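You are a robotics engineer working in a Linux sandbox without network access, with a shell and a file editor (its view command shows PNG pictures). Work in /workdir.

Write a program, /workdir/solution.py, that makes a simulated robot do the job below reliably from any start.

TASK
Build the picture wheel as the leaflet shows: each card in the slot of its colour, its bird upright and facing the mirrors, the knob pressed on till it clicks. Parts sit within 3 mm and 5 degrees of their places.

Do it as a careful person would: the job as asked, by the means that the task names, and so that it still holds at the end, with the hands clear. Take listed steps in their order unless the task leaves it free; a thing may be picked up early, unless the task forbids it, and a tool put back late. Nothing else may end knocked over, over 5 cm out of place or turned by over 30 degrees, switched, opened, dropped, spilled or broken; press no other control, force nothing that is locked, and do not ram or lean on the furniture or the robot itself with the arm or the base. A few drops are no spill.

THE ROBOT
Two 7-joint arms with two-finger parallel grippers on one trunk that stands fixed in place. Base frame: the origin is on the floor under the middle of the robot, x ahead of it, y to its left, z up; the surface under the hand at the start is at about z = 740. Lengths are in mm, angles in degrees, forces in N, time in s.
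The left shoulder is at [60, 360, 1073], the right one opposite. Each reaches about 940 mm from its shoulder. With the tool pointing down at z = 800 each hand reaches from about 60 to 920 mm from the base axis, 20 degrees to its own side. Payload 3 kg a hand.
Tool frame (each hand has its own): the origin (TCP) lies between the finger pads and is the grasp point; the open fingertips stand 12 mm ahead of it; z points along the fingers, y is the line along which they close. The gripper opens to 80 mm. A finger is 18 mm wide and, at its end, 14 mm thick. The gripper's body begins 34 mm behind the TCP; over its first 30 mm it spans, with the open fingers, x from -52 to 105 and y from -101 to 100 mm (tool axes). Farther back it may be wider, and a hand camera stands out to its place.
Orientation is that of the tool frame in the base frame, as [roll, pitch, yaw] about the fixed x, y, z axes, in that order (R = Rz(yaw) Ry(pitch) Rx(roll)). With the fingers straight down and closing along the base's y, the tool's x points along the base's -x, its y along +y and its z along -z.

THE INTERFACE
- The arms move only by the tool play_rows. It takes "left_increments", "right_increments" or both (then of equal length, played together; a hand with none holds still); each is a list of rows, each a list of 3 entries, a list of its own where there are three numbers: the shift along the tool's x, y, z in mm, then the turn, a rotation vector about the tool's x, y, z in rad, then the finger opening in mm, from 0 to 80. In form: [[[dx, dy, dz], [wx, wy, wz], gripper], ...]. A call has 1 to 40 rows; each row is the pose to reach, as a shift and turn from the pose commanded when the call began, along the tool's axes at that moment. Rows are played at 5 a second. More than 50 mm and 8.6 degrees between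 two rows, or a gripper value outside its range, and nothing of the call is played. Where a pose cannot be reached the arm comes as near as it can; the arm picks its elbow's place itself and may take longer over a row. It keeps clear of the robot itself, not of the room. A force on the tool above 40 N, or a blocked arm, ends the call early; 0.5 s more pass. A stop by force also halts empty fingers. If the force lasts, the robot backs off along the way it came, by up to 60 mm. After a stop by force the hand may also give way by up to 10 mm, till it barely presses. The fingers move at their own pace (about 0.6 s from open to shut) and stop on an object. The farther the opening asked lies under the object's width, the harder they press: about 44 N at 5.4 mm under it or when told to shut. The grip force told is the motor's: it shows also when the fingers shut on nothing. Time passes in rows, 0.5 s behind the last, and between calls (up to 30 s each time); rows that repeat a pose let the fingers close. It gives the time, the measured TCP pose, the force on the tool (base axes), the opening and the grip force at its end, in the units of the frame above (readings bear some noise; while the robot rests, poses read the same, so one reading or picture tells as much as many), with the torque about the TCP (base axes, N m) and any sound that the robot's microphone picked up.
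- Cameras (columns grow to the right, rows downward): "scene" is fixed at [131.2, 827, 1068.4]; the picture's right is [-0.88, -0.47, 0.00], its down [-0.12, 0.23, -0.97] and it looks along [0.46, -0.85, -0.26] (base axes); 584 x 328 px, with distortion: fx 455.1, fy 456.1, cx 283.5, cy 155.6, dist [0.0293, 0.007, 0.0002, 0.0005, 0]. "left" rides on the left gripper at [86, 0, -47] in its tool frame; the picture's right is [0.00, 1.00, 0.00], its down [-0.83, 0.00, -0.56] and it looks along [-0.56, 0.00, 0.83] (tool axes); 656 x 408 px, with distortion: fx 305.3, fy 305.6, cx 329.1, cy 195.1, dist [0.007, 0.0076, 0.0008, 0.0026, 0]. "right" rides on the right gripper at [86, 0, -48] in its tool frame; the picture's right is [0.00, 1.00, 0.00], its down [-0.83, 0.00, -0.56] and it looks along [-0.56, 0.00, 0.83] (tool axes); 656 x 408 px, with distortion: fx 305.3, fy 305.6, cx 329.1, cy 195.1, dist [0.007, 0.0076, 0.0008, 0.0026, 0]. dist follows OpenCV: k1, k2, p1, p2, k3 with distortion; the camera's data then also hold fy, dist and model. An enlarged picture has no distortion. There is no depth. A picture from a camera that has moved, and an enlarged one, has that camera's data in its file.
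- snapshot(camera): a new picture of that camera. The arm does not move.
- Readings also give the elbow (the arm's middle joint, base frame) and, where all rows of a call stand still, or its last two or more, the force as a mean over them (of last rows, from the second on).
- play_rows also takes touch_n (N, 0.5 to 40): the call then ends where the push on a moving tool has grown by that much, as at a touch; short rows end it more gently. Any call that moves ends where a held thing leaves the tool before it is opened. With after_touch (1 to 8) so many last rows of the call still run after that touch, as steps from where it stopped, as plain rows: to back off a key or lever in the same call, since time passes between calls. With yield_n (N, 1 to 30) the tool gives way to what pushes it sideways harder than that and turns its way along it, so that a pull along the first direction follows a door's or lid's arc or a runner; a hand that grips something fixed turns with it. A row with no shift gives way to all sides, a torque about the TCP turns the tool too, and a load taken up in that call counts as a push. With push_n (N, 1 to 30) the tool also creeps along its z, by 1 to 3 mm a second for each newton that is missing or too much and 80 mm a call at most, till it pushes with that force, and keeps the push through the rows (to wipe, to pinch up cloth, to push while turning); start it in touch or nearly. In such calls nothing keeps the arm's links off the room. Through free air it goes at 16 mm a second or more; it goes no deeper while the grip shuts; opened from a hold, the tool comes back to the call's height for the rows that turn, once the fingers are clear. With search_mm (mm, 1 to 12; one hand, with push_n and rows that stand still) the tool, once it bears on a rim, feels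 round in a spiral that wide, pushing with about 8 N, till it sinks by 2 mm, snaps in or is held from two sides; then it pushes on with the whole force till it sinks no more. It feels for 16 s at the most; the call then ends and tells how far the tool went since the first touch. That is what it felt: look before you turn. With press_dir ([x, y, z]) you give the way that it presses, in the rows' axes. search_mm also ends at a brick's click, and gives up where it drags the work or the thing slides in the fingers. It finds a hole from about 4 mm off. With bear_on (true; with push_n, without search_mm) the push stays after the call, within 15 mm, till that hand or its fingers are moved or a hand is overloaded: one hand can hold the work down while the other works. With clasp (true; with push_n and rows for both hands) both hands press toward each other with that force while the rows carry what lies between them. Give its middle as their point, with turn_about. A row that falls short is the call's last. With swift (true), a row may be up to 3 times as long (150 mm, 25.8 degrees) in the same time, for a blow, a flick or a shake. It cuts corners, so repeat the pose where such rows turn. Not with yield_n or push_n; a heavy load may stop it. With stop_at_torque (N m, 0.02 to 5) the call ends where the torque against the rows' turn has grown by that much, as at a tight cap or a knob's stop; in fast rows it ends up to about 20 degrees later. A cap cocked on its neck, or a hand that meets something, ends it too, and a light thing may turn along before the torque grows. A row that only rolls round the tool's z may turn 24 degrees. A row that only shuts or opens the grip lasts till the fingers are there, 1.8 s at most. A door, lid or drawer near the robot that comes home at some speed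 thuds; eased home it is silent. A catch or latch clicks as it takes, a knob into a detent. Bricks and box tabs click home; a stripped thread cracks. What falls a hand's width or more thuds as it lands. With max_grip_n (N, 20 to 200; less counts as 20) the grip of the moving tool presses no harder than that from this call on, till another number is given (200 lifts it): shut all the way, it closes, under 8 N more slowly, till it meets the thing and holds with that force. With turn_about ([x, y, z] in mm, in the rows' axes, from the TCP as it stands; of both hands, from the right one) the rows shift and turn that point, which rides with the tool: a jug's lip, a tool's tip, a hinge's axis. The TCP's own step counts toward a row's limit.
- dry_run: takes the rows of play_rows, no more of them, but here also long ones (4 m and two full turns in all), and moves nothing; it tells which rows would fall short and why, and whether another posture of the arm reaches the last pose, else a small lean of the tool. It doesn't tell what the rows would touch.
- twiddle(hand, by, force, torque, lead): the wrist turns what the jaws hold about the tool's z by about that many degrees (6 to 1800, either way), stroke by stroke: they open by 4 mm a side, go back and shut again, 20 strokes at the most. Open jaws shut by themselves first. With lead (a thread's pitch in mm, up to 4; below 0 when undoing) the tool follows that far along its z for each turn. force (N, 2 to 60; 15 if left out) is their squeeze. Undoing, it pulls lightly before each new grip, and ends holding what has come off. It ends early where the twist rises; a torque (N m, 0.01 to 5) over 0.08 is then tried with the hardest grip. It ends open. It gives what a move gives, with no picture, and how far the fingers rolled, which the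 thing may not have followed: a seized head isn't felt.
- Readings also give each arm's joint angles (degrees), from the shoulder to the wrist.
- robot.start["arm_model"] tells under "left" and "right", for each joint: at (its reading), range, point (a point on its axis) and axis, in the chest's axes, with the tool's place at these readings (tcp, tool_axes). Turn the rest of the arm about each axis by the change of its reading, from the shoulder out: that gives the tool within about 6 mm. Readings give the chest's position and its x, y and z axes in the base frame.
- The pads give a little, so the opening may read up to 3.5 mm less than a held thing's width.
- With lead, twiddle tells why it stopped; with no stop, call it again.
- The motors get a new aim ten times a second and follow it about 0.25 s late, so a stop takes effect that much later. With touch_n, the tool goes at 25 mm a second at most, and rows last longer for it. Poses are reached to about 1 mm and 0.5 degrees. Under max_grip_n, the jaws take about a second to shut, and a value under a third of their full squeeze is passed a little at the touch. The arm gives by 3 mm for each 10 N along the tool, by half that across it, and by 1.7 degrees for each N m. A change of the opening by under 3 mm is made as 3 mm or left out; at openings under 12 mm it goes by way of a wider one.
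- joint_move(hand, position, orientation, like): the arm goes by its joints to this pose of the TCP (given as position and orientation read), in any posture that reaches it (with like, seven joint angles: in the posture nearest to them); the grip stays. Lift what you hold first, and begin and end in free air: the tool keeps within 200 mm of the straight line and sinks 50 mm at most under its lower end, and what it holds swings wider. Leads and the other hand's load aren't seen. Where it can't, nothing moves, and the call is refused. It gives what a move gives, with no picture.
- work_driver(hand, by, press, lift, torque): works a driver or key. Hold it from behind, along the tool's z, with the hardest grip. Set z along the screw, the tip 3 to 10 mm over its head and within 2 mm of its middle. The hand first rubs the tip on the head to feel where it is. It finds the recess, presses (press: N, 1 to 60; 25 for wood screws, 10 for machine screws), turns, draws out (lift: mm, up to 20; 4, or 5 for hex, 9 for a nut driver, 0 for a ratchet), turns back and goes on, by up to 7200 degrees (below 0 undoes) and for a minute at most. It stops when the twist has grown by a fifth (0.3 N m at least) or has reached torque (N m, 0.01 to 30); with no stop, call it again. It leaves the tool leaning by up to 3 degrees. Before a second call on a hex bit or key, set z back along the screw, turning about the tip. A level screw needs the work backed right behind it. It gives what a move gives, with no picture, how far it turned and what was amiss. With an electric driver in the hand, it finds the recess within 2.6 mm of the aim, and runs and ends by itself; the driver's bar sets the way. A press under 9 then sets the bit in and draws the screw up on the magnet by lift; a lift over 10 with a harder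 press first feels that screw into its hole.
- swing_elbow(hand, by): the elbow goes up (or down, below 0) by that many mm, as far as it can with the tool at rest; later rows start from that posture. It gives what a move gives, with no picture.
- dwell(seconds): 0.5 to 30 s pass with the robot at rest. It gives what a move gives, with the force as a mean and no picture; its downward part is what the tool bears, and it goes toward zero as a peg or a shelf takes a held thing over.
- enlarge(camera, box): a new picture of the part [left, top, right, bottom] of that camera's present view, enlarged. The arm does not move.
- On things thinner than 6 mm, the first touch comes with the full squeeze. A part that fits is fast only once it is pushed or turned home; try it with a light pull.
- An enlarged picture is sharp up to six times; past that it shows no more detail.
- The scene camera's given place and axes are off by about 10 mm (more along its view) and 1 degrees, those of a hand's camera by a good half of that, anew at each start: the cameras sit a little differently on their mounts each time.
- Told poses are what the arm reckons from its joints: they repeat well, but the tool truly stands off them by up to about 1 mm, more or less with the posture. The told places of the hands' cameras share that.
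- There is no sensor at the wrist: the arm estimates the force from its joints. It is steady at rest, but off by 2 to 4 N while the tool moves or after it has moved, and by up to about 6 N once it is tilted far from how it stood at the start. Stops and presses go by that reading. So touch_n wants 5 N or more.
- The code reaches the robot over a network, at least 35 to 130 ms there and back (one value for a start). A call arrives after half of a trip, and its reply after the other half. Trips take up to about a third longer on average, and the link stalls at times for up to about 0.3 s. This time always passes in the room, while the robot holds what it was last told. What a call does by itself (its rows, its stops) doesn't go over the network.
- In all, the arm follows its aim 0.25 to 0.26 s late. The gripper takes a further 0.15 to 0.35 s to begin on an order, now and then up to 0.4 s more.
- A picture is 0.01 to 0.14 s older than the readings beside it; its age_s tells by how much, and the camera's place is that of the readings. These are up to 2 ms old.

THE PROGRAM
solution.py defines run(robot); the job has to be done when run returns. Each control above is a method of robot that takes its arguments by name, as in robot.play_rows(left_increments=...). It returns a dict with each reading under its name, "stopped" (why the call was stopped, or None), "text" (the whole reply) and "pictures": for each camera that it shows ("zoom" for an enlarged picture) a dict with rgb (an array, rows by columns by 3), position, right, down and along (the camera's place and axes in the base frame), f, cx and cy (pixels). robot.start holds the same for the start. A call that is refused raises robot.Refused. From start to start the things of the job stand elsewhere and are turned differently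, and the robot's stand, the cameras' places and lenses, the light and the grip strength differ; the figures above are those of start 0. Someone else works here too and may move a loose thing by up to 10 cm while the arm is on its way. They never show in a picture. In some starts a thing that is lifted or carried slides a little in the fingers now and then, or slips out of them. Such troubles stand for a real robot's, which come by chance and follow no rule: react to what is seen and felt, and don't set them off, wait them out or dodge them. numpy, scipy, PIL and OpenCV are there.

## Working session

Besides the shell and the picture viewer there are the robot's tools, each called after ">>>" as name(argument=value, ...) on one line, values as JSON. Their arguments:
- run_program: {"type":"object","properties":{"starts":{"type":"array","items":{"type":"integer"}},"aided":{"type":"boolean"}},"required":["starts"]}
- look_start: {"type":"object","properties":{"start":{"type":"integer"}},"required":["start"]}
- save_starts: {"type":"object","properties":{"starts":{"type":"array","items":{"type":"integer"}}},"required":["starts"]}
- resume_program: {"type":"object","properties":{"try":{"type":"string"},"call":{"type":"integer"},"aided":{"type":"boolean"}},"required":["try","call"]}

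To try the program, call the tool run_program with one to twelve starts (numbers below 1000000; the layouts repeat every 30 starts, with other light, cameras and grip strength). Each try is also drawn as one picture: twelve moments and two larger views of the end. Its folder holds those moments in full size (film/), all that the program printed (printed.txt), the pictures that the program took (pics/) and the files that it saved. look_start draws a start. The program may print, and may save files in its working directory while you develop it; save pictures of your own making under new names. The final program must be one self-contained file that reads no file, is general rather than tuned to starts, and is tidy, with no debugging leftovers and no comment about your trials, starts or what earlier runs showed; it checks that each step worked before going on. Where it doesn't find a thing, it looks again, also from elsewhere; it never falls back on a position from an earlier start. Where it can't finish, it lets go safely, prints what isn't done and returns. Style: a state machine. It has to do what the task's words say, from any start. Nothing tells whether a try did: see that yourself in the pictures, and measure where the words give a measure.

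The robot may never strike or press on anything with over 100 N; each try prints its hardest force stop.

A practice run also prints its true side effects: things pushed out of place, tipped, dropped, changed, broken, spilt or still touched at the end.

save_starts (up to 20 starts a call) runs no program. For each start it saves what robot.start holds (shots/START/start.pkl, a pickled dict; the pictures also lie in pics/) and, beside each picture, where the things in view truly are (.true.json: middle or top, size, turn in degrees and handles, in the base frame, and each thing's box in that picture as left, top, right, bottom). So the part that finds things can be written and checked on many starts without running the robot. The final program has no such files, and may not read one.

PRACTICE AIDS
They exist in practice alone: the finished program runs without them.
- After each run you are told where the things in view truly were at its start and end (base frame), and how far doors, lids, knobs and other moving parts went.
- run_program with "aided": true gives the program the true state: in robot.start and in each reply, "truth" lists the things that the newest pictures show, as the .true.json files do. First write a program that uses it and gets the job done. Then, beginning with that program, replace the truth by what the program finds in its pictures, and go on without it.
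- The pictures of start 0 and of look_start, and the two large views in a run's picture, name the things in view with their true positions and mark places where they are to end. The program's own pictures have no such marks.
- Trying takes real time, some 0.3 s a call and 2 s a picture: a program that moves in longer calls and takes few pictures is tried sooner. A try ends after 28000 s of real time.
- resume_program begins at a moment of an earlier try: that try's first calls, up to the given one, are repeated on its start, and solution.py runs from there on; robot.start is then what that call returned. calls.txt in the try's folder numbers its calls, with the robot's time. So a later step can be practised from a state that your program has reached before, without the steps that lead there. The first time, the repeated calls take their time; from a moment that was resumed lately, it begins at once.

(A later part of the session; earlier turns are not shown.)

```bash
cd /workdir && cat src/h_job.py
```

```text
# ---------------------------------------------------------------- the job

ORDER = ("bearing", "platter", "drum") + COLOURS + ("knob",)
LOOKOUTS = ((640, 240), (520, 0), (450, 400), (760, 420), (760, 60), (400, 180))
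MOST_LEAN, UNFIT = 24.0, 45.0
# Ways in which the knob's hole may face, in the tool frame, for one handing over to make it face down.
EASY_HOLES = [turn(axis, by) @ -Z for axis in (X, -X, -Y) for by in range(0, 61, 10)]
HEADROOM = 133.0
MEETING = np.array([480.0, 0.0, 250.0])
MOST_TRIES = 10


class Job:
    """The state machine. Each state is a method that returns the next one, or None at the end."""

    def __init__(self, robot):
        readings = [robot.start]
        self.left, self.right = Hand(robot, "left", readings), Hand(robot, "right", readings)
        self.scene = Scene()
        self.name, self.hand, self.other = "foot", self.right, self.left
        self.order, self.tries = list(ORDER), dict.fromkeys(("foot",) + ORDER, 0)
        self.calibrated = self.hole_seen = self.in_doubt = self.wheel_lost = self.on_wheel = False
        self.reviewed = set()
        self.views, self.blocked = [], []

    def run(self, state=None):
        state = state or self.survey
        while state is not None:
            try:
                state = state()
            except Trouble as trouble:
                print(f"{self.name}: {trouble}")
                self.tries[self.name] += 1
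                state = self.recover if self.tries[self.name] < MOST_TRIES else self.give_up
                if self.tries[self.name] > MOST_TRIES + 1:
                    state = self.report

    # ------------------------------------------------------------ getting about

    def partner(self, hand):
        return self.left if hand is self.right else self.right

    def room(self, hand, poses, partner=True):
        """How far the hand, at these poses, stays from the leaflet and the other hand."""
        tall = [self.partner(hand).body()] * partner + [self.scene.leaflet] * (self.scene.leaflet is not None)
        points = np.vstack([cloud(body.shapes, body.pose) for body in tall] + [np.zeros((1, 3))])
        shapes = hand.shapes()
        return min(clearance(shapes, at, points) for at in poses)

    def raised(self, hand, at):
        return shifted(at, Z * max(0.0, self.scene.table + HEADROOM - lowest(hand.shapes(), at)))

    def travel(self, hand, target, within=5.0):
        """Up, over all that stands on the table, and down again; the other hand makes way."""
        if gap(hand.tool, target) < 12 and twist(hand.tool, target) < 8:
            return hand.reach(target, within=within)
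        aloft = shifted(self.raised(hand, pose(hand.tool[:3, 3] - Z * 50, tool_axes(yaw_of(hand.tool)))), Z * 50)
        if hand.elbow_astray() and self.room(hand, [aloft]) > 35 and hand.strain(aloft) == 0:
            hand.move(self.raised(hand, hand.tool), aloft)
            hand.raise_elbow(aloft)
        start, end, partner = self.raised(hand, hand.tool), self.raised(hand, target), self.partner(hand)
        crossing = hand.side * (end[1, 3] - partner.tool[1, 3]) < 120 and not partner.part
        if crossing or self.room(hand, [end]) < min(12 if partner.part else 25, self.room(hand, [end], False)):
            self.park(partner)
        wanted, ways = min(20, self.room(hand, [start, end]) - 2), []
        for detour in (0, 60, -60, 120, 200):
            via = self.raised(hand, shifted(hand.between(start, end, [0.5])[0], (-detour, 0.3 * abs(detour) * hand.side, 0.3 * detour)))
            on_way = hand.between(start, via, (0.35, 0.7, 1)) + hand.between(via, end, (0.3, 0.65))
            strain = max(map(hand.strain, on_way)) - max(hand.strain(start), hand.strain(end))
            ways.append((max(0, wanted - self.room(hand, on_way)) + 0.2 * max(0, strain - 10), via))
            if ways[-1][0] == 0:
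                break
        return hand.reach(start, min(ways, key=first)[1], end, target, within=within)

    def park(self, hand):
        self.travel(hand, pose((450, 480 * hand.side, self.scene.table + 300), tool_axes(0)), within=40)

    def vantages(self, hand, point, yaws, distance=240, pitch=-3, thing=None):
        """Poses that look at a point from these yaws (mirrored for the left hand), those with a free view first."""
        bodies, found = self.scene.bodies(but=thing) if thing else [], []
        for yaw in yaws:
            ways = []
            for nearer, lean in ((0, 0), (40, 0), (30, -18), (0, 18), (50, -32)):
                at = self.raised(hand, hand.vantage(point, distance - nearer, -hand.side * yaw, pitch + lean))
                if hand.strain(at) < 25 and self.room(hand, [at], False) > 15:
                    hidden = not unhidden((at @ hand.eye)[:3, 3], point[None], bodies)[0]
                    ways.append((2 * hidden + 2 * (hand.strain(at) > 0) + (self.room(hand, [at]) < 30), at))
                    if ways[-1][0] == 0:
                        break
            found += sorted(ways, key=first)[:1]
        return [at for _, at in sorted(found, key=first)]

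    def look_from(self, hand, at, point, radius):
        self.travel(hand, at, within=30)
        return hand.look(point, radius, [self.partner(hand).body()])

    def view_of(self, hand, point, radius, yaws, distance=240, pitch=-3):
        """A picture of a point from the first of these yaws that has room."""
        for at in self.vantages(hand, point, yaws, distance, pitch)[:1]:
            return self.look_from(hand, at, point if radius else None, radius)
        raise Trouble("there is no room to look")

    def take_post(self, yaw=90):
        """Brings the free hand to where it sees the wheel from the side."""
        other, tip = self.other, carry(self.scene.at["foot"], Z * TIP_HEIGHT)
        posts = [other.vantage(tip, distance, -yaw * other.side, 40) for distance in (360, 400, 440)]
        if min(gap(other.tool, post) for post in posts) > 20:
            self.travel(other, max(posts, key=lambda post: min(30, self.room(other, [self.raised(other, post)]))), within=30)

    def watch(self, point, radius, yaw=90):
        self.take_post(yaw)
        return self.other.look(point, radius, [self.hand.body()])

    # ------------------------------------------------------------ finding things

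    def measure(self, hand, name, rough):
        """Looks at a thing from two sides and notes its pose; tells whether it is there."""
        point = middle_of(name, rough)
        yaws = (-5, 55, 120, -45, 180) if name in COLOURS else (0, 75, 130, -45, 180)
        extent = EXTENT["platter" if name == "foot" and "platter" in self.scene.built else name]
        poses = self.vantages(hand, point, yaws, 240 + 40 * (extent > 60), thing=name)
        self.views = [self.look_from(hand, at, point, extent + 14) for at in poses[:2]]
        if not self.views:
            return False
        body = self.scene.identify(self.views, name, rough, 12)
        if body.quality > GOOD:
            self.scene.at[name] = body.pose
        return body.quality > GOOD

    def overlook(self, hand, point):
        return self.view_of(hand, point, None, (0, 40, 90, 140), 440, -12)

    def find(self, hand, name):
        """Measures a thing where it was seen last, or else looks all over the table for it."""
        last = self.scene.at.get(name)
        if last is not None and self.measure(hand, name, last):
            return
        if name != "foot":
            self.scene.at.pop(name, None)
        for x, y in ([] if last is None else [last[:2, 3] * (1, hand.side)]) + list(LOOKOUTS):
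            yaws = np.roll((0, 40, 90, 140), -self.tries[name])
            for at in self.vantages(hand, np.array([x, y * hand.side, self.scene.table]), yaws, 440, -12)[:1]:
                self.travel(hand, at, within=30)
                seen = []
                for view in hand.scan(name in COLOURS, [self.partner(hand).body()]):
                    seen += [body for body in self.scene.sightings(view, name, True) if hand.side * body.place[1] > -260]
                    if any(body.quality > 0.7 for body in seen):
                        break
                if any(self.measure(hand, name, body.pose) for body in sorted(seen, key=lambda body: -body.quality)[:2]):
                    return
        raise Trouble(f"the {name} is nowhere to be seen")

    def note_cards(self, view):
        """Notes the cards that a wide view shows, so that the hand keeps clear of them."""
        for colour in COLOURS:
            if colour not in self.scene.built:
                seen = self.scene.sightings(view, colour)
                if seen and seen[0].quality > GOOD:
                    self.scene.at[colour] = seen[0].pose

    # ------------------------------------------------------------ states: getting to know the table

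    def survey(self):
        scene = self.scene
        overviews = {}
        for hand in (self.left, self.right):
            hand.mount.reset()
            overviews[hand] = self.overlook(hand, np.array([640, 240 * hand.side, scene.table]))
        scene.leaflet = find_leaflet(overviews.values(), scene.table)
        scene.at.pop("foot", None)
        seen = [body for view in overviews.values() for body in scene.sightings(view, "foot")]
        if seen:
            scene.at["foot"] = max(seen, key=lambda body: body.quality).pose
        self.calibrate(self.right)
        reference = scene.at["foot"]
        self.calibrate(self.left)
        if gap(reference, scene.at["foot"]) > 5:
            raise Trouble("the two hands do not see the foot in the same place")
        self.left.mount.offset = reference[:3, 3] - scene.at["foot"][:3, 3]
        scene.at["foot"], scene.table = reference, reference[2, 3]
        scene.leaflet = find_leaflet(overviews.values(), scene.table)
        for hand, name in ((self.left, "platter"), (self.left, "bearing"), (self.right, "drum"), (self.right, "knob")):
            for body in scene.sightings(overviews[hand], name)[:1]:
                scene.at[name] = body.pose
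        self.note_cards(overviews[self.right])
        self.calibrated = True
        return self.next_step

    def calibrate(self, hand):
        """Finds how the camera sits on the hand, from views of the foot from all round."""
        self.park(self.partner(hand))
        if "foot" not in self.scene.at:
            self.find(hand, "foot")
        point = middle_of("foot", self.scene.at["foot"])
        views = []
        for yaw, pitch, distance in ((-45, 0, 270), (0, -15, 270), (50, 20, 280), (90, 40, 330), (135, -5, 260), (190, -20, 270)):
            at = self.raised(hand, hand.vantage(point, distance, -hand.side * yaw, pitch))
            if self.room(hand, [at]) > 25 and hand.strain(at) < 10:
                views.append(self.look_from(hand, at, point, EXTENT["foot"] + 15))
        foot = Body(MODELS["foot"], self.scene.at["foot"], (15, 15, 6, 0.1, 0.1, 0))
        for reach in (30, 4, 1.5):
            fit(views, [foot], reach, self.scene.bodies(but="foot"), loose=0.3, calibrate=hand.mount)
        if foot.quality < 0.75 or len(views) < 4:
            raise Trouble(f"the {hand.name} camera could not be calibrated")
        self.scene.at["foot"] = foot.pose

    def next_step(self):
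        scene = self.scene
        undone = [name for name in self.order if name not in scene.built]
        stage = undone[0] if undone else "end"
        self.hand, self.other = (self.left, self.right) if stage in ("bearing", "platter") else (self.right, self.left)
        if stage in ("knob", "end") and stage not in self.reviewed:
            self.reviewed.add(stage)
            return self.review
        if not undone:
            return self.finish
        self.name = stage
        if self.other.side * (self.other.tool[1, 3] - scene.at["foot"][1, 3]) < 200:
            self.park(self.other)
        if self.on_wheel:
            return self.check
        if stage in COLOURS and not self.serves(bearing_of(-scene.seat(stage)[:3, 0])):
            return self.turn_wheel
        return self.locate

    # ------------------------------------------------------------ states: taking a part

    def locate(self):
        scene, name = self.scene, self.name
        if name == "drum":
            cards = [scene.at[colour][:3, 3] for colour in COLOURS if colour in scene.at]
            if 0 < len(cards) < len(COLOURS):
                point = np.median(cards, axis=0)
                self.note_cards(self.view_of(self.hand, point, 150, (0, 30, -30, 60), 340))
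        self.find(self.hand, name)
        if name == "knob":
            self.seek_hole()
        return self.grasp

    def note_hole(self, view, centre):
        """Turns the knob's pose to where a view shows its hole, if it does."""
        way, plainness = find_hole(view, centre)
        if plainness > 0.4:
            self.scene.at["knob"], self.hole_seen = pose(centre, align(-Z, way)), True
        return plainness > 0.4

    def seek_hole(self):
        centre = self.scene.at["knob"][:3, 3]
        if any(self.note_hole(view, centre) for view in self.views) or self.hole_seen:
            return
        for at in self.vantages(self.hand, centre, (190, 110, 30, -50), 260, 18, "knob"):
            view = self.look_from(self.hand, at, centre, EXTENT["knob"])
            ball = fit([view], [Body(MODELS["knob"], pose(centre), (1, 1, 1, 0, 0, 0))], 3)
            if self.note_hole(view, ball.place):
                return

    def onward(self, hand, hold):
        """How poorly a way of holding the part serves to put it on; from UNFIT on it has to change hands."""
        if by_edges(self.name, hold):
            square = abs(hold[2, 0] * hold[1, 1]) > 0.99 and middle_of(self.name, hold)[0] < 0
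            return UNFIT + 15 + 10 * hold[0, 2] + 30 * (not square)
        if lean(hold) > MOST_LEAN + 8:
            return UNFIT + (180 - lean(hold)) / 4 + 10 * hold[0, 2] + inverse(hold)[2, 3] / 10
        tool = self.mounting_pose(hand, hold)
        return lean(hold) / 2 + 2 * hand.strain(shifted(tool, Z * 60)) + 20 * (abs(hand.roll(tool)) > 130)

    def grasps(self, hand):
        """Poses of the tool on the part, each with how poorly it serves the step that follows."""
        at = self.scene.at[self.name]
        if self.name != "knob":
            yield from ((at @ grip, self.onward(hand, inverse(grip))) for grip in grips(self.name) if lean(at @ grip) < 62)
            return
        for yaw, pitch in itertools.product(range(0, 360, 5), (0, -15, -30, 12)):
            axes = tool_axes(yaw, pitch)
            if self.hole_seen:
                hole = axes.T @ -at[:3, 2]
                cost = min(1.4 * angle(hole, Z), 10 + 1.4 * angle(hole, max(EASY_HOLES, key=hole.dot)), 34) / 3
            else:
                cost = abs(pitch) / 5
            yield pose(at[:3, 3], axes) @ pose(-Z * GRIPS["knob"][0]), cost + abs(pitch) / 15

    def best_grasp(self, hand, nadir):
        """The grasp that is least awkward and keeps clearest of all else, and its cost."""
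< truncated lines 285-455 >
..., 2], -Z) - 70) / 10
                if total < least:
                    best, least = (tool, grasp), total
        return best

    def hand_over(self):
        """Passes the part to the other hand, in which it lies another way round."""
        name, giver, taker = self.name, self.hand, self.other
        self.tries[name] += 1
        if self.tries[name] >= MOST_TRIES:
            return self.give_up
        meeting = self.best_meeting()
        if meeting is None:
            return self.set_down
        tool, grasp = meeting
        hold = inverse(grasp) @ giver.hold
        self.travel(giver, tool)
        self.refit_load([giver.look(middle_of(name, giver.load), EXTENT[name] + 6)])
        self.scene.at[name] = giver.load
        try:
            self.take(taker, hold, 2 * APPROACH)
        except Trouble:
            self.scene.at.pop(name)
            taker.let_go()
            raise
        self.hand, self.other = taker, giver
        giver.let_go()
        giver.move(giver.tool @ pose(-Z * 95))
        return self.consider

    def free_spot(self, radius):
        """A place on the bare table with nothing round it."""
        hand, scene = self.hand, self.scene
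        point = scene.at["foot"][:3, 3] + Y * hand.side * 230
        view = self.overlook(hand, point)
        bare, _, places = from_above(view, stain("table", view.rgb), scene.table, 3.0)
        space = 3.0 * cv2.distanceTransform((cv2.blur(bare, (3, 3)) > 0.7).astype(np.uint8), cv2.DIST_L2, 5)
        score = np.minimum(space, radius) - 0.03 * np.linalg.norm(places - point, axis=-1)
        score -= np.maximum(0, 200 - hand.side * (places[..., 1] - scene.at["foot"][1, 3])) + np.maximum(0, np.abs(places[..., 0] - 540) - 170)
        return places[np.unravel_index(np.argmax(score), score.shape)]

    def set_down(self):
        """Puts the part on the bare table."""
        name, hand, scene = self.name, self.hand, self.scene
        spot = self.free_spot(EXTENT[name] + 50)
        axes = tool_axes(-70 * hand.side)
        if name != "knob":
            ways = (axes @ hand.hold[:3, :3]).T
            axes = align(max([*ways, *-ways], key=Z.dot), Z) @ axes
        tool = pose(spot - axes @ hand.hold[:3, 3], axes)
        tool = shifted(tool, Z * (scene.table - lowest(hand.shapes(), tool)))
        self.travel(hand, shifted(tool, Z * 15))
        hand.lower(shifted(tool, -Z * 1.0), touch=6, step=2.5)
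        scene.at[name] = hand.load
        hand.let_go()
        return self.locate

    # ------------------------------------------------------------ states: putting a part on

    def mounting_pose(self, hand, hold):
        """The pose of a tool that holds the part at its seat."""
        name, seat = self.name, self.scene.seat(self.name)
        if name == "platter":
            seat = pose(seat[:3, 3], turn(Z, self.first_slot()))
        turns = (0,) if name in COLOURS + ("platter",) else range(0, 360, 45)
        tools = [seat @ pose(axes=turn(Z, by)) @ inverse(hold) for by in turns]
        return min(tools, key=lambda tool: 0.05 * abs(wrap(yaw_of(tool))) + 9 * hand.strain(shifted(tool, Z * 60)))

    def entry(self):
        """How far above its seat the part begins to go on."""
        return SLOT_DEPTH if self.name in COLOURS else TIP_HEIGHT + UNDERSIDE.get(self.name, 0) - SEAT[self.name]

    def aim(self):
        """Holds the part over its place, and measures both together with the two cameras."""
        name, hand, scene = self.name, self.hand, self.scene
        for _ in range(3):
            self.travel(hand, self.raised(hand, shifted(self.mounting_pose(hand, hand.hold), Z * (self.entry() + 8))))
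            middle = middle_of(name, hand.load)
            if name in COLOURS:
                point, radius = (middle + scene.seat(name)[:3, 3]) / 2 + Z * 10, 80
            else:
                point, radius = carry(scene.at["foot"], Z * (95 if name == "platter" else 120)), 100 if name == "platter" else 70
            views = [hand.look(middle if name == "platter" else point, radius if name in COLOURS else EXTENT[name] + 25), self.watch(point, radius)]
            if name == "platter":
                views.append(self.watch(point, radius, 140 if scene.at["foot"][0, 3] < 520 else 45))
            if self.refit_load(views, scene.wheel(1.2)) < 4:
                return self.insert
        raise Trouble(f"the {name} does not keep still over its place")

    def insert(self):
        name, hand, scene = self.name, self.hand, self.scene
        seated = self.mounting_pose(hand, hand.hold)
        hover = shifted(seated, Z * (self.entry() + 3))
        floor = carry(scene.at["foot"], Z * (TIP_HEIGHT - 29))[2]
        goal = shifted(seated, Z * (-0.7 if name in COLOURS else max(0.0, floor - seated[2, 3])))
        self.on_wheel = True
        if gap(hand.tool, hover) > 15 and hand.lower(shifted(hover, Z * 5), step=5) > 3:
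            raise Trouble(f"something is in the way of the {name}")
        hand.settle(hover)
        hand.clicked = self.other.clicked = False
        allowed = 4.5 if name == "knob" else 3.5
        if hand.lower(goal, step=2 if name in COLOURS else 3) > allowed and (name not in COLOURS or self.tries[name] > 0):
            hand.feel_in(9)
        if hand.tool[2, 3] - goal[2, 3] > allowed:
            hand.move(shifted(hover, Z * 8), step=3)
            raise Trouble(f"the {name} did not go in")
        hand.let_go()
        return self.press if name == "knob" and not hand.clicked else self.check

    def press(self):
        """Presses the knob home with the tips of the shut fingers."""
        hand = self.hand
        top = pose(carry(self.scene.seat("knob"), Z * 24), tool_axes(yaw_of(hand.tool)))
        self.travel(hand, shifted(top, Z * 25))
        hand.grip(1, 20)
        hand.settle(shifted(top, Z * 8), within=0.7)
        hand.lower(top, step=2)
        for force in (14, 22, 30):
            if not hand.clicked:
                hand.stay(10, push_n=force)
        if not hand.clicked:
            hand.move(shifted(hand.tool, -Z * 12), step=1, touch_n=7)
        hand.move(shifted(top, Z * 25), step=8)
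        return self.check

    def push_down(self):
        """Pushes bearing or platter home where it has caught on the spindle, from aslant, a finger on each side."""
        name, hand, scene = self.name, self.hand, self.scene
        top = carry(scene.seat(name), Z * MODELS[name][0].points[:, 2].max())
        high_side = -25 * scene.at[name][:3, 2] * (1, 1, 0)
        homes = [pose(top + high_side, tool_axes(yaw, -53)) @ pose((8.3, 0, -13.6)) for yaw in range(0, 360, 15)]
        points = scene.obstacles(but=name)
        home = min(homes, key=lambda at: hand.strain(at) + hand.strain(at @ pose(-Z * 60)) + abs(hand.roll(at)) / 50
                   + max(0, 15 - clearance(PALM, at, points)) + max(0, 30 - self.room(hand, [at @ pose(-Z * 60)], False)))
        above = shifted(home, Z * (gap(scene.at[name], scene.seat(name)) + 7))
        hand.opening = 15.0
        self.travel(hand, above @ pose(-Z * APPROACH))
        hand.settle(above @ pose(-Z * (APPROACH - 10)), within=0.7)
        if hand.lower(above) < 3:
            hand.lower(shifted(home, -Z * 3), touch=20, step=2)
        hand.move(hand.tool @ pose((0, 0, -45)), step=10)
        return self.check

    def check(self):
        name, hand, scene = self.name, self.hand, self.scene
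        point = middle_of(name, scene.seat(name))
        yaw = -hand.side * bearing_of(-scene.seat(name)[:3, 0])
        yaws = sorted((yaw + 45, yaw - 45, yaw + 135, yaw - 135), key=lambda each: abs(wrap(each - 70)) > 100) if name in COLOURS else (0, 50, 130)
        radius = EXTENT[name] + (25 if name != "platter" else 8)
        views = [self.view_of(hand, point, radius, yaws, 240, 5), self.watch(point, radius)]
        scene.at.pop(name, None)
        part = scene.seated_fit(views, name)
        self.on_wheel = False
        if name == "knob" and part.quality > GOOD and not (hand.clicked or self.other.clicked):
            self.tries[name] += 1
            proud = gap(part.pose, scene.seat(name)) > 1.2
            if self.tries[name] < MOST_TRIES and (proud or self.tries[name] < 3):
                return self.press
        if not scene.is_seated(name, part):
            if part.quality < GOOD:
                raise Trouble(f"the {name} is not on the wheel")
            print(f"{name}: it does not sit right")
            self.tries[name] += 1
            scene.at[name] = part.pose
            if self.tries[name] >= MOST_TRIES:
                return self.give_up
            threaded = name in ("bearing", "platter") and part.place[2] < scene.table + TIP_HEIGHT - 24
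            return self.press if name == "knob" else self.push_down if threaded else self.grasp
        if name == "platter":
            scene.at["foot"] = pose(scene.at["foot"][:3, 3], turn(Z, bearing_of(part.pose[:3, 0])))
        scene.set_built(scene.built + [name])
        return self.next_step

    # ------------------------------------------------------------ states: the wheel as a whole

    def serves(self, azimuth, margin=0):
        """Whether the right hand can put a card into a slot that lies this way from the spindle."""
        slots = [pose(self.scene.at["foot"][:3, 3], turn(Z, azimuth + off)) @ self.scene.on_foot("red") for off in (-margin, margin)]
        tools = [slot @ pose(Z * (GRIPS["red"][0] + up), tool_axes(-90)) for slot in slots for up in (0, 85)]
        return abs(wrap(azimuth + 15)) < 115 - margin and max(map(self.right.strain, tools)) == 0

    def first_slot(self):
        """The way that a slot should lie from the spindle, for the hand to serve it and up to three after it."""
        def run(azimuth):
            return np.cumprod([self.serves(azimuth - 45 * k, 8) for k in range(4)]).sum()
        return max(np.arange(67.5, -125, -7.5), key=run)

    def twist_drum(self, by, back):
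        """Takes the drum by its collar, turns it, and turns it back by a little."""
        top = carry(self.scene.at["foot"], Z * (SEAT["drum"] + 66))
        hand = min((self.right, self.left), key=lambda each: each.strain(pose(top, tool_axes(-80 * each.side))))
        collar = pose(top, tool_axes(-80 * hand.side - by / 2))
        hand.opening = 40.0
        self.travel(hand, shifted(collar, Z * 25))
        hand.settle(shifted(collar, Z * 20), within=0.7)
        if hand.lower(collar) > 2.5:
            raise Trouble("the fingers met something on their way to the drum's collar")
        hand.grip(0, 20)
        start = hand.tool
        hand.move(*[pose(start[:3, 3], turn(Z, each) @ start[:3, :3]) for each in (by / 2, by, by - back)], rest=1)
        hand.let_go()

    def turn_wheel(self):
        """Brings the next slot round to where the hand can serve it and the three after it."""
        scene = self.scene
        self.find(self.right, "foot")
        by = wrap(self.first_slot() - bearing_of(-scene.seat(self.name)[:3, 0]) - 10) + 10
        self.twist_drum(by + 4 * np.sign(by), 4 * np.sign(by))
        scene.at["foot"] = scene.at["foot"] @ pose(axes=turn(Z, by))
        self.find(self.right, "foot")
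        if not self.serves(bearing_of(-scene.seat(self.name)[:3, 0])):
            raise Trouble("the wheel did not come round")
        return self.next_step

    def straighten(self, colour):
        """Sets a card that leans in its slot upright, by a pinch at its top."""
        tools = [self.scene.seat(colour) @ pose(Z * 55, tool_axes(yaw)) for yaw in (90, -90)]
        hand, tool = min(itertools.product((self.right, self.left), tools),
                         key=lambda way: way[0].strain(way[1]) + way[0].side + abs(way[0].roll(way[1])) / 100)
        hand.opening = 22.0
        self.travel(hand, shifted(tool, Z * 20))
        hand.settle(shifted(tool, Z * 14))
        if hand.lower(tool, step=3) > 2.5:
            raise Trouble(f"the fingers met something on their way to the {colour} card")
        hand.grip(0, 20)
        hand.let_go()

    def review(self):
        """Looks over all that is built; what is amiss is put right or done again."""
        scene = self.scene
        point = carry(scene.at["foot"], Z * 75)
        views = [self.look_from(self.right, at, point, 95) for at in self.vantages(self.right, point, (170, 80, -10, 35, 125), 280, 0)[:3]]
        views.append(self.watch(point, 85))
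        self.wheel_lost = fit(views, [scene.wheel(1.5)], 4, scene.bodies(but="foot"), loose=0.6).quality < GOOD
        if self.wheel_lost:
            self.reviewed.clear()
            raise Trouble("the wheel is not where it was")
        mends = []
        for name in [each for each in scene.built if each not in ("bearing", "platter")]:
            part = scene.seated_fit(views, name)
            skew = wrap(bearing_of(part.pose[:3, 0]) - bearing_of(scene.seat(name)[:3, 0]), 45)
            if not scene.is_seated(name, part):
                print(f"{name}: it is no longer in its place")
                scene.set_built([each for each in scene.built if each != name])
                self.on_wheel = True
                self.tries[name] += 1
                self.reviewed.clear()
                return self.next_step if self.tries[name] < MOST_TRIES else self.give_up
            if name in COLOURS and angle(part.pose[:3, 2], Z) > 3:
                mends.append((name, self.straighten, (name,)))
            elif name == "drum" and abs(skew) > 2.6 and "knob" not in scene.built:
                mends.append((name, self.twist_drum, (-skew, 0)))
        mends = [mend for mend in mends if self.tries[mend[0]] < MOST_TRIES - 2]
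        for name, mend, arguments in mends:
            self.tries[name] += 1
            mend(*arguments)
        return self.review if mends else self.next_step

    # ------------------------------------------------------------ states: when it goes wrong, and the end

    def recover(self):
        hand, scene = self.hand, self.scene
        if not self.calibrated:
            return self.survey
        if not hand.part and hand.opening == 0:
            if self.name not in scene.at and self.name not in scene.built:
                scene.at[self.name] = pose(hand.tool[:3, 3] * (1, 1, 0) + Z * (scene.table + BOARD))
                self.on_wheel = np.linalg.norm((hand.tool - scene.at["foot"])[:2, 3]) < 110
            hand.let_go()
        if self.wheel_lost:
            self.park(hand)
            self.find(self.other, "foot")
            self.wheel_lost = False
        return self.consider if hand.part else self.next_step

    def give_up(self):
        if self.hand.part:
            self.set_down()
        return self.finish

    def finish(self):
        for hand in (self.right, self.left):
            self.park(hand)
        return self.report

    def report(self):
        undone = [name for name in ORDER if name not in self.scene.built]
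        print("Not done: " + ", ".join(undone) if undone else "The picture wheel is built.")


def run(robot):
    Job(robot).run()
```

```bash
cd /workdir && sed -n 283,458p src/h_job.py
```

```text
    def best_grasp(self, hand, nadir):
        """The grasp that is least awkward and keeps clearest of all else, and its cost."""
        name, scene = self.name, self.scene
        points, best = scene.obstacles(but=name), (np.inf, None)
        for tool, cost in self.grasps(hand):
            width, opening = span(name, inverse(tool) @ scene.at[name])
            jaws = fingers(round(opening))
            cost += abs(hand.roll(tool)) / 100 + 2 * hand.strain(tool) + max(0, lean(tool) - 30) / 2
            cost += 40 * sum(gap(tool, at) < 10 and abs(wrap(yaw_of(tool) - yaw_of(at), 180)) < 25 for at in self.blocked)
            cost += 10 * max(0, scene.table + (-1 if name in COLOURS else 1) - lowest(jaws, tool))
            cost += 2 * max(0, scene.table + 19 - lowest(PALM, tool))
            if cost < best[0] and nadir is not None:
                cost += 150 * clutter(nadir, tool, width / 2 + 3, opening / 2 + 16, scene.table)
            if cost < best[0]:
                room = min(clearance(jaws + PALM, tool @ pose(-Z * up), points) for up in (0, APPROACH))
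                cost += 3 * max(0, 8 - room) if room > -1 else np.inf
            best = min(best, (cost, tool), key=first)
        return best

    def take(self, hand, hold, standoff):
        """Has a last look at the part, and shuts the fingers on it so that it lies in them at hold."""
        name, scene, partner = self.name, self.scene, self.partner(hand)
        width, hand.opening = span(name, hold)
        self.travel(hand, scene.at[name] @ inverse(hold) @ pose(-Z * standoff))
        view = hand.look(middle_of(name, scene.at[name]), EXTENT[name] + 6, [partner.body()])
        if partner.part:
            slack = (1, 1, 1) + (0.5 * (name != "knob"),) * 3
        elif angle(scene.at[name][:3, 2], Z) > 20 and name != "knob":
            slack = (1, 1, 1, 0.5, 0.5, 0.5)
        else:
            slack = (2, 0.2, 0.2, 0.2, 0.5, 0.5) if name in COLOURS else (2, 2, 0.5 + (name == "knob")) + (0.5 * (name != "knob"),) * 3
        part = fit([view], [Body(scene.shapes(name), scene.at[name], slack)], 4, scene.bodies(but=name))
        if part.quality < (0.5 if name in COLOURS else 0.8) * GOOD or gap(part.pose, scene.at[name]) > 3 + bool(partner.part):
            raise Trouble(f"the {name} is not where it was")
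        tool = part.pose @ inverse(hold)
        hand.settle(tool @ pose(-Z * (APPROACH - 10)), within=0.7)
        if hand.lower(tool, step=3) > 2.5:
            self.blocked.append(tool)
            raise Trouble(f"the fingers met something on their way to the {name}")
        hand.grip(0, 20 if by_edges(name, hold) else GRIPS[name][1])
        if not max(1.0, width - 5) < hand.width < width + 2.5:
            raise Trouble(f"the fingers did not close on the {name}")
        hand.part, hand.hold, hand.hold_width = name, hold, hand.width
        del scene.at[name]

    def grasp(self):
        name, scene, nadir = self.name, self.scene, None
        at = scene.at[name]
        if name in ("bearing", "knob"):
            nadir = self.view_of(self.hand, at[:3, 3], 45, (75, 120, 10, 170), 240, -30)
        cost, tool = self.best_grasp(self.hand, nadir)
        if cost > UNFIT:
            rival = self.best_grasp(self.other, nadir)
            if rival[0] < cost - 10:
                self.hand, self.other, tool = self.other, self.hand, rival[1]
        if tool is None:
            if name in COLOURS:  # there may be room once the other cards have left their holders
                self.order.remove(name)
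                self.order.insert(-1, name)
            raise Trouble(f"there is no way to take the {name}")
        if name in COLOURS:
            self.in_doubt = self.tries[name] > 0 or angle(at[:3, 2], Z) > 12
            if not self.in_doubt:
                scene.holders[name] = at
        self.take(self.hand, inverse(tool) @ at, APPROACH)
        self.hand.move(shifted(self.hand.tool, Z * 25), step=8)
        return self.consider

    # ------------------------------------------------------------ states: a part in the hand

    def refit_load(self, views, wheel=None):
        """Measures how the part lies in the fingers, and the wheel with it; tells how far either moved."""
        name, hand, scene = self.name, self.hand, self.scene
        slack = (4, 4, 4, 0, 0, 0) if name == "knob" else (3, 3, 4, 3, 3, 1.5)
        if name in COLOURS:
            slack = (np.array([(4, 0.7, 4), (0.7, 8, 0.7)]) @ np.abs(hand.hold[:3, :3])).ravel()
        among, parts = scene.bodies(but="foot") if wheel is not None else scene.bodies(), []
        for slide in (0, 7, 14):
            parts.append(Body(MODELS[name], shifted(hand.load, slide * hand.tool[:3, 2]), slack))
            for reach in (6, 4):
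                fit(views, parts[-1:] + [wheel] * (wheel is not None), reach, among, loose=[0.1] + [1.0] * (len(views) - 1), rounds=5)
            if parts[-1].quality > 0.7:
                break
        part = max(parts, key=lambda body: body.quality)
        if part.quality < GOOD:
            raise Trouble(f"the {name} does not lie in the fingers as it should")
        moved = gap(part.pose, hand.load)
        hand.hold = inverse(hand.tool) @ part.pose
        if wheel is not None:
            self.wheel_lost = wheel.quality < GOOD
            if self.wheel_lost:
                raise Trouble("the wheel is not where it was")
            moved = max(moved, gap(wheel.pose, scene.at["foot"]))
            scene.at["foot"] = wheel.pose
        return moved

    def consider(self):
        """Goes on to put the part on, if it is known to lie in the fingers the right way round."""
        if self.name == "knob":
            return self.inspect_knob
        if by_edges(self.name, self.hand.hold) and self.best_meeting() is None:
            self.tries[self.name] += 1
            return self.set_down if self.tries[self.name] < MOST_TRIES else self.give_up
        if self.name in COLOURS and self.in_doubt:
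            return self.inspect_card
        return self.aim if self.onward(self.hand, self.hand.hold) < UNFIT else self.hand_over

    def show(self, yaw, pitch):
        """Holds the part out over the wheel, and looks at it with both cameras."""
        hand, radius = self.hand, EXTENT[self.name] + 5
        self.travel(hand, pose(carry(self.scene.at["foot"], Z * 215) + Y * 40 * hand.side, tool_axes(-yaw * hand.side, pitch)))
        point = middle_of(self.name, hand.load)
        return [hand.look(point, radius), self.watch(point, radius)]

    def inspect_card(self):
        """Finds which way round a card lies in the fingers, from a view of its picture."""
        hand = self.hand
        for yaw, pitch in ((90, 65),) if by_edges(self.name, hand.hold) else ((20, 0), (160, 0)):
            views = self.show(yaw, pitch)
            card = self.scene.recognise(views, self.name, [Body(MODELS[self.name], hand.load @ flip, FALLEN) for flip in CARD_FLIPS], 14)
            if card.quality > GOOD and any(angle(card.pose[:3, 0], view.place - middle_of(self.name, card.pose)) < 76 for view in views):
                hand.hold, self.in_doubt = inverse(hand.tool) @ card.pose, False
                self.refit_load(views)
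                return self.consider
        raise Trouble(f"the picture of the {self.name} card does not show")

    def inspect_knob(self):
        """Finds the hole of the knob in the fingers; unless it can face down, the other hand takes over."""
        hand = self.hand
        if self.hole_seen and lean(hand.hold) > 2 * MOST_LEAN:
            return self.hand_over
        self.hole_seen = False
        for pitch in (65, 0):
            views = self.show(90, pitch)
            self.refit_load(views)
            if any(self.note_hole(view, hand.load[:3, 3]) for view in views[::-1]):
                hand.hold = inverse(hand.tool) @ self.scene.at.pop("knob")
                return self.aim if lean(hand.hold) < MOST_LEAN else self.hand_over
        return self.hand_over

    def takeovers(self):
        """Poses of the free hand on the part, in the frame of the hand that has it, each with its cost."""
        hold, steps = self.hand.hold, range(-60, 61, 10)
        if self.name != "knob":
            yield from ((hold @ grip, self.onward(self.other, inverse(grip))) for grip in grips(self.name)
                        if not by_edges(self.name, inverse(grip)))
            return
        for about_y, about_x, spin in itertools.product(steps, steps, (90, -90)):
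            axes = turn(Y, about_y) @ turn(X, 180 + about_x) @ turn(Z, spin)
            off = angle(axes[:, 2], -hold[:3, 2])
            cost = self.hole_seen * (off / 2 if off < MOST_LEAN - 4 else 35 - off / 10)
            yield pose(hold[:3, 3], axes) @ pose(-Z * GRIPS["knob"][0]), cost + np.hypot(about_y, about_x) / 15

    def best_meeting(self):
        """Poses of both tools, leaning toward each other, in which they can hold the part together; None if there are none."""
        giver, taker = self.hand, self.other
        tips, palm = cloud(fingers(giver.width), pose()), cloud(PALM, pose())
        best, least = None, np.inf
        for grasp, cost in sorted(self.takeovers(), key=lambda each: each[1]):
            if cost >= least:
                break
            jaws = fingers(round(span(self.name, inverse(grasp) @ giver.hold)[1]))
            on_way = [grasp @ pose(-Z * back) for back in (0, 12, 25)]
            if any(min(clearance(jaws, at, tips) + 5, clearance(jaws + PALM, at, palm), clearance(PALM, at, tips)) < 6 for at in on_way):
                continue
            level = align(Z - grasp[:3, 2], Y * taker.side)
            for spin in range(0, 360, 15):
                axes = turn(Y, spin) @ level
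                tool = pose(MEETING + Z * self.scene.table - axes @ giver.hold[:3, 3], axes)
                total = cost
                for hand, at in ((giver, tool), (taker, tool @ grasp)):
                    total += hand.strain(at) + max(0, abs(hand.roll(at) - 47 * hand.side) - 70) / 4
                    total += max(0, angle(at[:3, 2], -Z) - 70) / 10
                if total < least:
                    best, least = (tool, grasp), total
        return best
```

```bash
cd /workdir && cat src/a_head.py src/f_hand.py
```

```text
"""Builds the picture wheel: bearing, platter, mirror drum, eight bird cards and the knob.

Every part is found by its colour and then measured by fitting its outline to enlarged pictures of
the hand cameras, which calibrate themselves on the foot. The left hand threads on bearing and
platter, the right hand the rest, and whichever hand is free watches from the side. A state machine
takes the leaflet's steps in order and checks each in new pictures before it goes on.
Lengths are in mm and angles in degrees; a pose is a 4 x 4 matrix in the base frame.
"""
import contextlib
import functools
import itertools

import cv2
import numpy as np
from scipy.spatial import ConvexHull
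from scipy.spatial.transform import Rotation

# ---------------------------------------------------------------- geometry

X, Y, Z = np.eye(3)


def first(items):
    return items[0]


def unit(v):
    return np.asarray(v, float) / max(np.linalg.norm(v), 1e-9)


def turn(axis, degrees):
    return Rotation.from_rotvec(unit(axis) * np.radians(degrees)).as_matrix()


def pose(place=(0, 0, 0), axes=np.eye(3)):
    matrix = np.eye(4)
    matrix[:3, :3], matrix[:3, 3] = axes, place
    return matrix


def inverse(matrix):
    return np.linalg.inv(matrix)


def carry(matrix, points):
    return np.asarray(points, float) @ matrix[:3, :3].T + matrix[:3, 3]


def shifted(matrix, by):
    return pose(matrix[:3, 3] + by, matrix[:3, :3])


def gap(a, b):
    """Distance between the origins of two poses."""
    return float(np.linalg.norm(a[:3, 3] - b[:3, 3]))


def twist(a, b):
    """Angle between the axes of two poses."""
    return float(np.degrees(Rotation.from_matrix(a[:3, :3].T @ b[:3, :3]).magnitude()))


def angle(a, b):
    return float(np.degrees(np.arccos(np.clip(unit(a) @ unit(b), -1, 1))))


def bearing_of(v):
    return float(np.degrees(np.arctan2(v[1], v[0])))


def toward(degrees):
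    return turn(Z, degrees) @ X


def wrap(degrees, period=360.0):
    return (degrees + period / 2) % period - period / 2


def align(a, b):
    """The smallest rotation that takes direction a to direction b."""
    axis = np.cross(a, b)
    if np.linalg.norm(axis) < 1e-9:
        axis = np.cross(a, X if abs(unit(a)[0]) < 0.9 else Y)
    return turn(axis, angle(a, b))


def tool_axes(yaw, pitch=0.0):
    """Fingers down with the camera facing yaw; a positive pitch swings the fingers that way."""
    return turn(Z, yaw) @ turn(Y, -pitch) @ np.diag([-1.0, 1.0, -1.0])


def yaw_of(tool):
    """The yaw that the tool has once it is swung upright the shortest way."""
    (x, y, z), across = tool[:3, 2], tool[:3, 1]
    return bearing_of(across[:2] + across[2] * np.array([x, y]) / max(1 - z, 1e-6)) - 90


# ---------------------------------------------------------------- moving a hand

WRIST, APPROACH = 150.0, 35.0


class Trouble(Exception):
    """A step did not go as it should."""


class Hand:
    """One arm with its gripper and camera. All hands share one list, whose item is the last reading."""

    def __init__(self, robot, name, readings):
        self.robot, self.name, self.readings = robot, name, readings
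        self.side = 1 if name == "left" else -1
        self.shoulder = np.add(robot.start["chest position"], robot.start["arm_model"][name]["point"][0])
        picture = robot.start["pictures"][name]
        self.mount = Mount(picture, np.array(self.read("position")))
        self.lens = self.tool[:3, :3].T @ camera_axes(picture)
        self.f, self.middle = picture["f"], np.array([picture["cx"], picture["cy"]])
        self.size = np.array(picture["rgb"].shape[1::-1])
        self.opening = 80.0
        self.part, self.hold, self.hold_width = None, None, 0.0
        self.clicked = self.stuck = False

    def read(self, key):
        return self.readings[0][f"{self.name}_{key}"]

    @property
    def tool(self):
        axes = Rotation.from_euler("xyz", self.read("orientation"), degrees=True).as_matrix()
        return pose(self.read("position") + self.mount.offset, axes)

    @property
    def width(self):
        return self.read("grip_width")

    @property
    def eye(self):
        """The camera's pose in the tool frame."""
        return pose(self.lens @ self.mount.place, self.lens @ self.mount.axes)

    @property
    def load(self):
        """The pose of the part in the fingers."""
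        return self.tool @ self.hold

    def shapes(self):
        """Gripper and load, in the tool frame."""
        held = [shape.moved(self.hold, False) for shape in MODELS[self.part]] if self.part else []
        return fingers(max(self.width, self.opening)) + PALM + held

    def body(self):
        return Body(fingers(self.width) + PALM, self.tool)

    def heading(self, at):
        return bearing_of(at[:3, 3] - self.shoulder)

    def roll(self, at):
        """How far a pose turns the last joint from the middle of its range."""
        return wrap(yaw_of(at) - self.heading(at) + 45 * self.side)

    def swing(self, start, end):
        """The change of yaw between two poses, the way round that the wrist allows."""
        return self.roll(end) - self.roll(start) + self.heading(end) - self.heading(start)

    def strain(self, at):
        """By how many millimetres and degrees a pose lies outside what the arm does with ease."""
        arm = carry(at, -Z * 207) - self.shoulder
        arm -= 88 * unit(arm - at[:3, 2] * (arm @ at[:3, 2]))
        length = np.linalg.norm(arm)
        dip = 12 + np.degrees(np.arccos(np.clip((length ** 2 + 393 ** 2 - 327 ** 2) / (2 * length * 393), -1, 1)))
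        bent_back = 90 - angle(at[:3, 2], turn(np.cross(Z, arm), dip - 90) @ arm)
        return max(0, 240 - length, length - 706) + max(0, abs(self.roll(at)) - WRIST) + max(0, bent_back - 27)

    def note(self, reply):
        """Takes in the readings after a move; tells why that stopped, if it did."""
        self.readings[0] = reply
        self.clicked |= any(sound in str(reply.get("heard")) for sound in ("snap", "click"))
        if self.part and self.opening == 0 and self.width < 0.5 * self.hold_width:
            part, self.part = self.part, None
            raise Trouble(f"the {part} slipped out of the fingers")
        return reply["stopped"]

    def play(self, rows, **options):
        try:
            return self.note(self.robot.play_rows(**{f"{self.name}_increments": rows}, **options))
        except self.robot.Refused as refusal:
            raise Trouble(f"a move was refused: {refusal}") from refusal

    def between(self, start, end, shares):
        """Poses on the way from start to end."""
        swing = self.swing(start, end)
        rest = Rotation.from_matrix(start[:3, :3].T @ turn(Z, -swing) @ end[:3, :3]).as_rotvec()
        return [pose(start[:3, 3] + share * (end[:3, 3] - start[:3, 3]),
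                     turn(Z, share * swing) @ start[:3, :3] @ Rotation.from_rotvec(share * rest).as_matrix())
                for share in shares]

    def move(self, *targets, step=40.0, rest=0, **options):
        """Goes through the poses in straight lines, step mm a row and gently down; tells why it stopped, if it did."""
        path, last = [], self.tool
        for target in targets:
            swing = self.swing(last, target)
            bend = twist(pose(axes=turn(Z, swing)) @ last, target)
            drop = (last - target)[2, 3] * (target is targets[-1])
            count = int(np.ceil(max(gap(last, target) / step, drop / 15.0, (abs(swing) + bend) / 8.0, 1e-3)))
            path += self.between(last, target, np.arange(1, count + 1) / count)
            last = target
        path += [last] * rest
        origin = self.tool
        while path:
            rows = []
            while path and len(rows) < 40 and (not rows or abs(self.swing(origin, path[0])) < 150):
                last = path.pop(0)
                change = inverse(origin) @ last
                rows.append([change[:3, 3].tolist(), Rotation.from_matrix(change[:3, :3]).as_rotvec().tolist(), self.opening])
            stopped = self.play(rows, **options)
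            if stopped:
                return stopped
            origin = last
        return None

    def reach(self, *targets, within=5.0):
        """Like move, through free air: the last pose has to be reached."""
        for _ in range(2):
            stopped = self.move(*targets)
            if gap(self.tool, targets[-1]) < within and twist(self.tool, targets[-1]) < 0.6 * within:
                return
            if stopped:
                break
            targets = targets[-1:]
        self.stuck = not stopped
        raise Trouble(f"the {self.name} hand did not get where it should")

    def elbow_astray(self):
        joints = self.read("joint angles")
        return self.stuck or abs(joints[2]) > (70 if self.part else 30) or abs(joints[4]) > 115 or joints[5] < -25

    def raise_elbow(self, at):
        """Goes to a pose in the arm's plain posture, the elbow on top, from which it creeps away as it works."""
        like = [-self.side * self.heading(at), 20, 0, 120, 0, 50, self.side * self.roll(at) - 45]
        orientation = Rotation.from_matrix(at[:3, :3]).as_euler("xyz", degrees=True)
        self.stuck = False
        with contextlib.suppress(self.robot.Refused):
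            self.note(self.robot.joint_move(hand=self.name, position=(at[:3, 3] - self.mount.offset).tolist(),
                                            orientation=orientation.tolist(), like=like))

    def settle(self, target, within=0.45):
        """Takes out most of what is left between the tool and a pose."""
        for _ in range(4):
            if gap(self.tool, target) < within and twist(self.tool, target) < 0.5:
                return
            far = gap(self.tool, target) > 2 or twist(self.tool, target) > 2
            self.move(self.between(self.tool, target, [1.0 if far else 0.7])[0], step=12)

    def lower(self, target, touch=8.0, step=4.0):
        """Goes slowly to a pose till something is met; tells how far short of the pose that left it."""
        way = unit((target - self.tool)[:3, 3])
        for _ in range(2):
            before = np.array(self.read("wrist_force"))
            stopped = self.move(target, step=step, touch_n=touch)
            left = (target - self.tool)[:3, 3] @ way
            if not stopped or left < 1.5 or np.linalg.norm(self.read("wrist_force") - before) > 0.5 * touch:
                break
        return left

    def stay(self, rows, **options):
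        self.play([[[0.0] * 3, [0.0] * 3, self.opening]] * rows, **options)

    def feel_in(self, force):
        """Feels round for the hole that the load bears on, and pushes it down till it sinks no more."""
        self.stay(2, push_n=force, search_mm=3, press_dir=(self.tool[:3, :3].T @ -Z).tolist())

    def grip(self, opening, force=None):
        self.opening = float(opening)
        self.stay(2, **({"max_grip_n": force} if force else {}))

    def release(self, opening):
        self.part = None
        self.grip(min(opening, 80.0))

    def let_go(self, back=APPROACH):
        self.release(self.width + 13)
        self.move(self.tool @ pose(-Z * back), step=12)

    def vantage(self, point, distance, yaw, pitch):
        """The tool's pose from which the camera looks straight at a point."""
        axes = tool_axes(yaw, pitch)
        return pose(point - axes @ (self.eye[:3, 3] + distance * self.eye[:3, 2]), axes)

    def look(self, point=None, radius=None, hidden=()):
        """A picture that holds a ball of this radius round a point, or else the whole view."""
        half, middle = self.size / 2, self.size / 2
        if point is not None:
            local = carry(inverse(self.tool @ self.eye), point)
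            if local[2] > 20:
                slant = np.linalg.norm(local) / local[2]
                half = half * np.clip(radius * slant * self.f / local[2] / half[1], 1 / 6, 1)
                middle = np.clip(self.middle + self.f * local[:2] / local[2], half, self.size - half)
        return self.crop(middle - half, middle + half, hidden)

    def scan(self, closely, hidden):
        """The whole view and then, if asked, its four quarters."""
        yield self.look(hidden=hidden)
        for corner in itertools.product((0, 0.45), repeat=2) if closely else ():
            yield self.crop(self.size * corner, self.size * np.add(corner, 0.55), hidden)

    def crop(self, low, high, hidden):
        corners = np.round(np.concatenate([low, high])).astype(int).tolist()
        picture = self.robot.enlarge(camera=self.name, box=corners)["pictures"]["zoom"]
        return View(picture, self.read("position"), self.mount, [Body(fingers(self.width), self.tool), *hidden])
```

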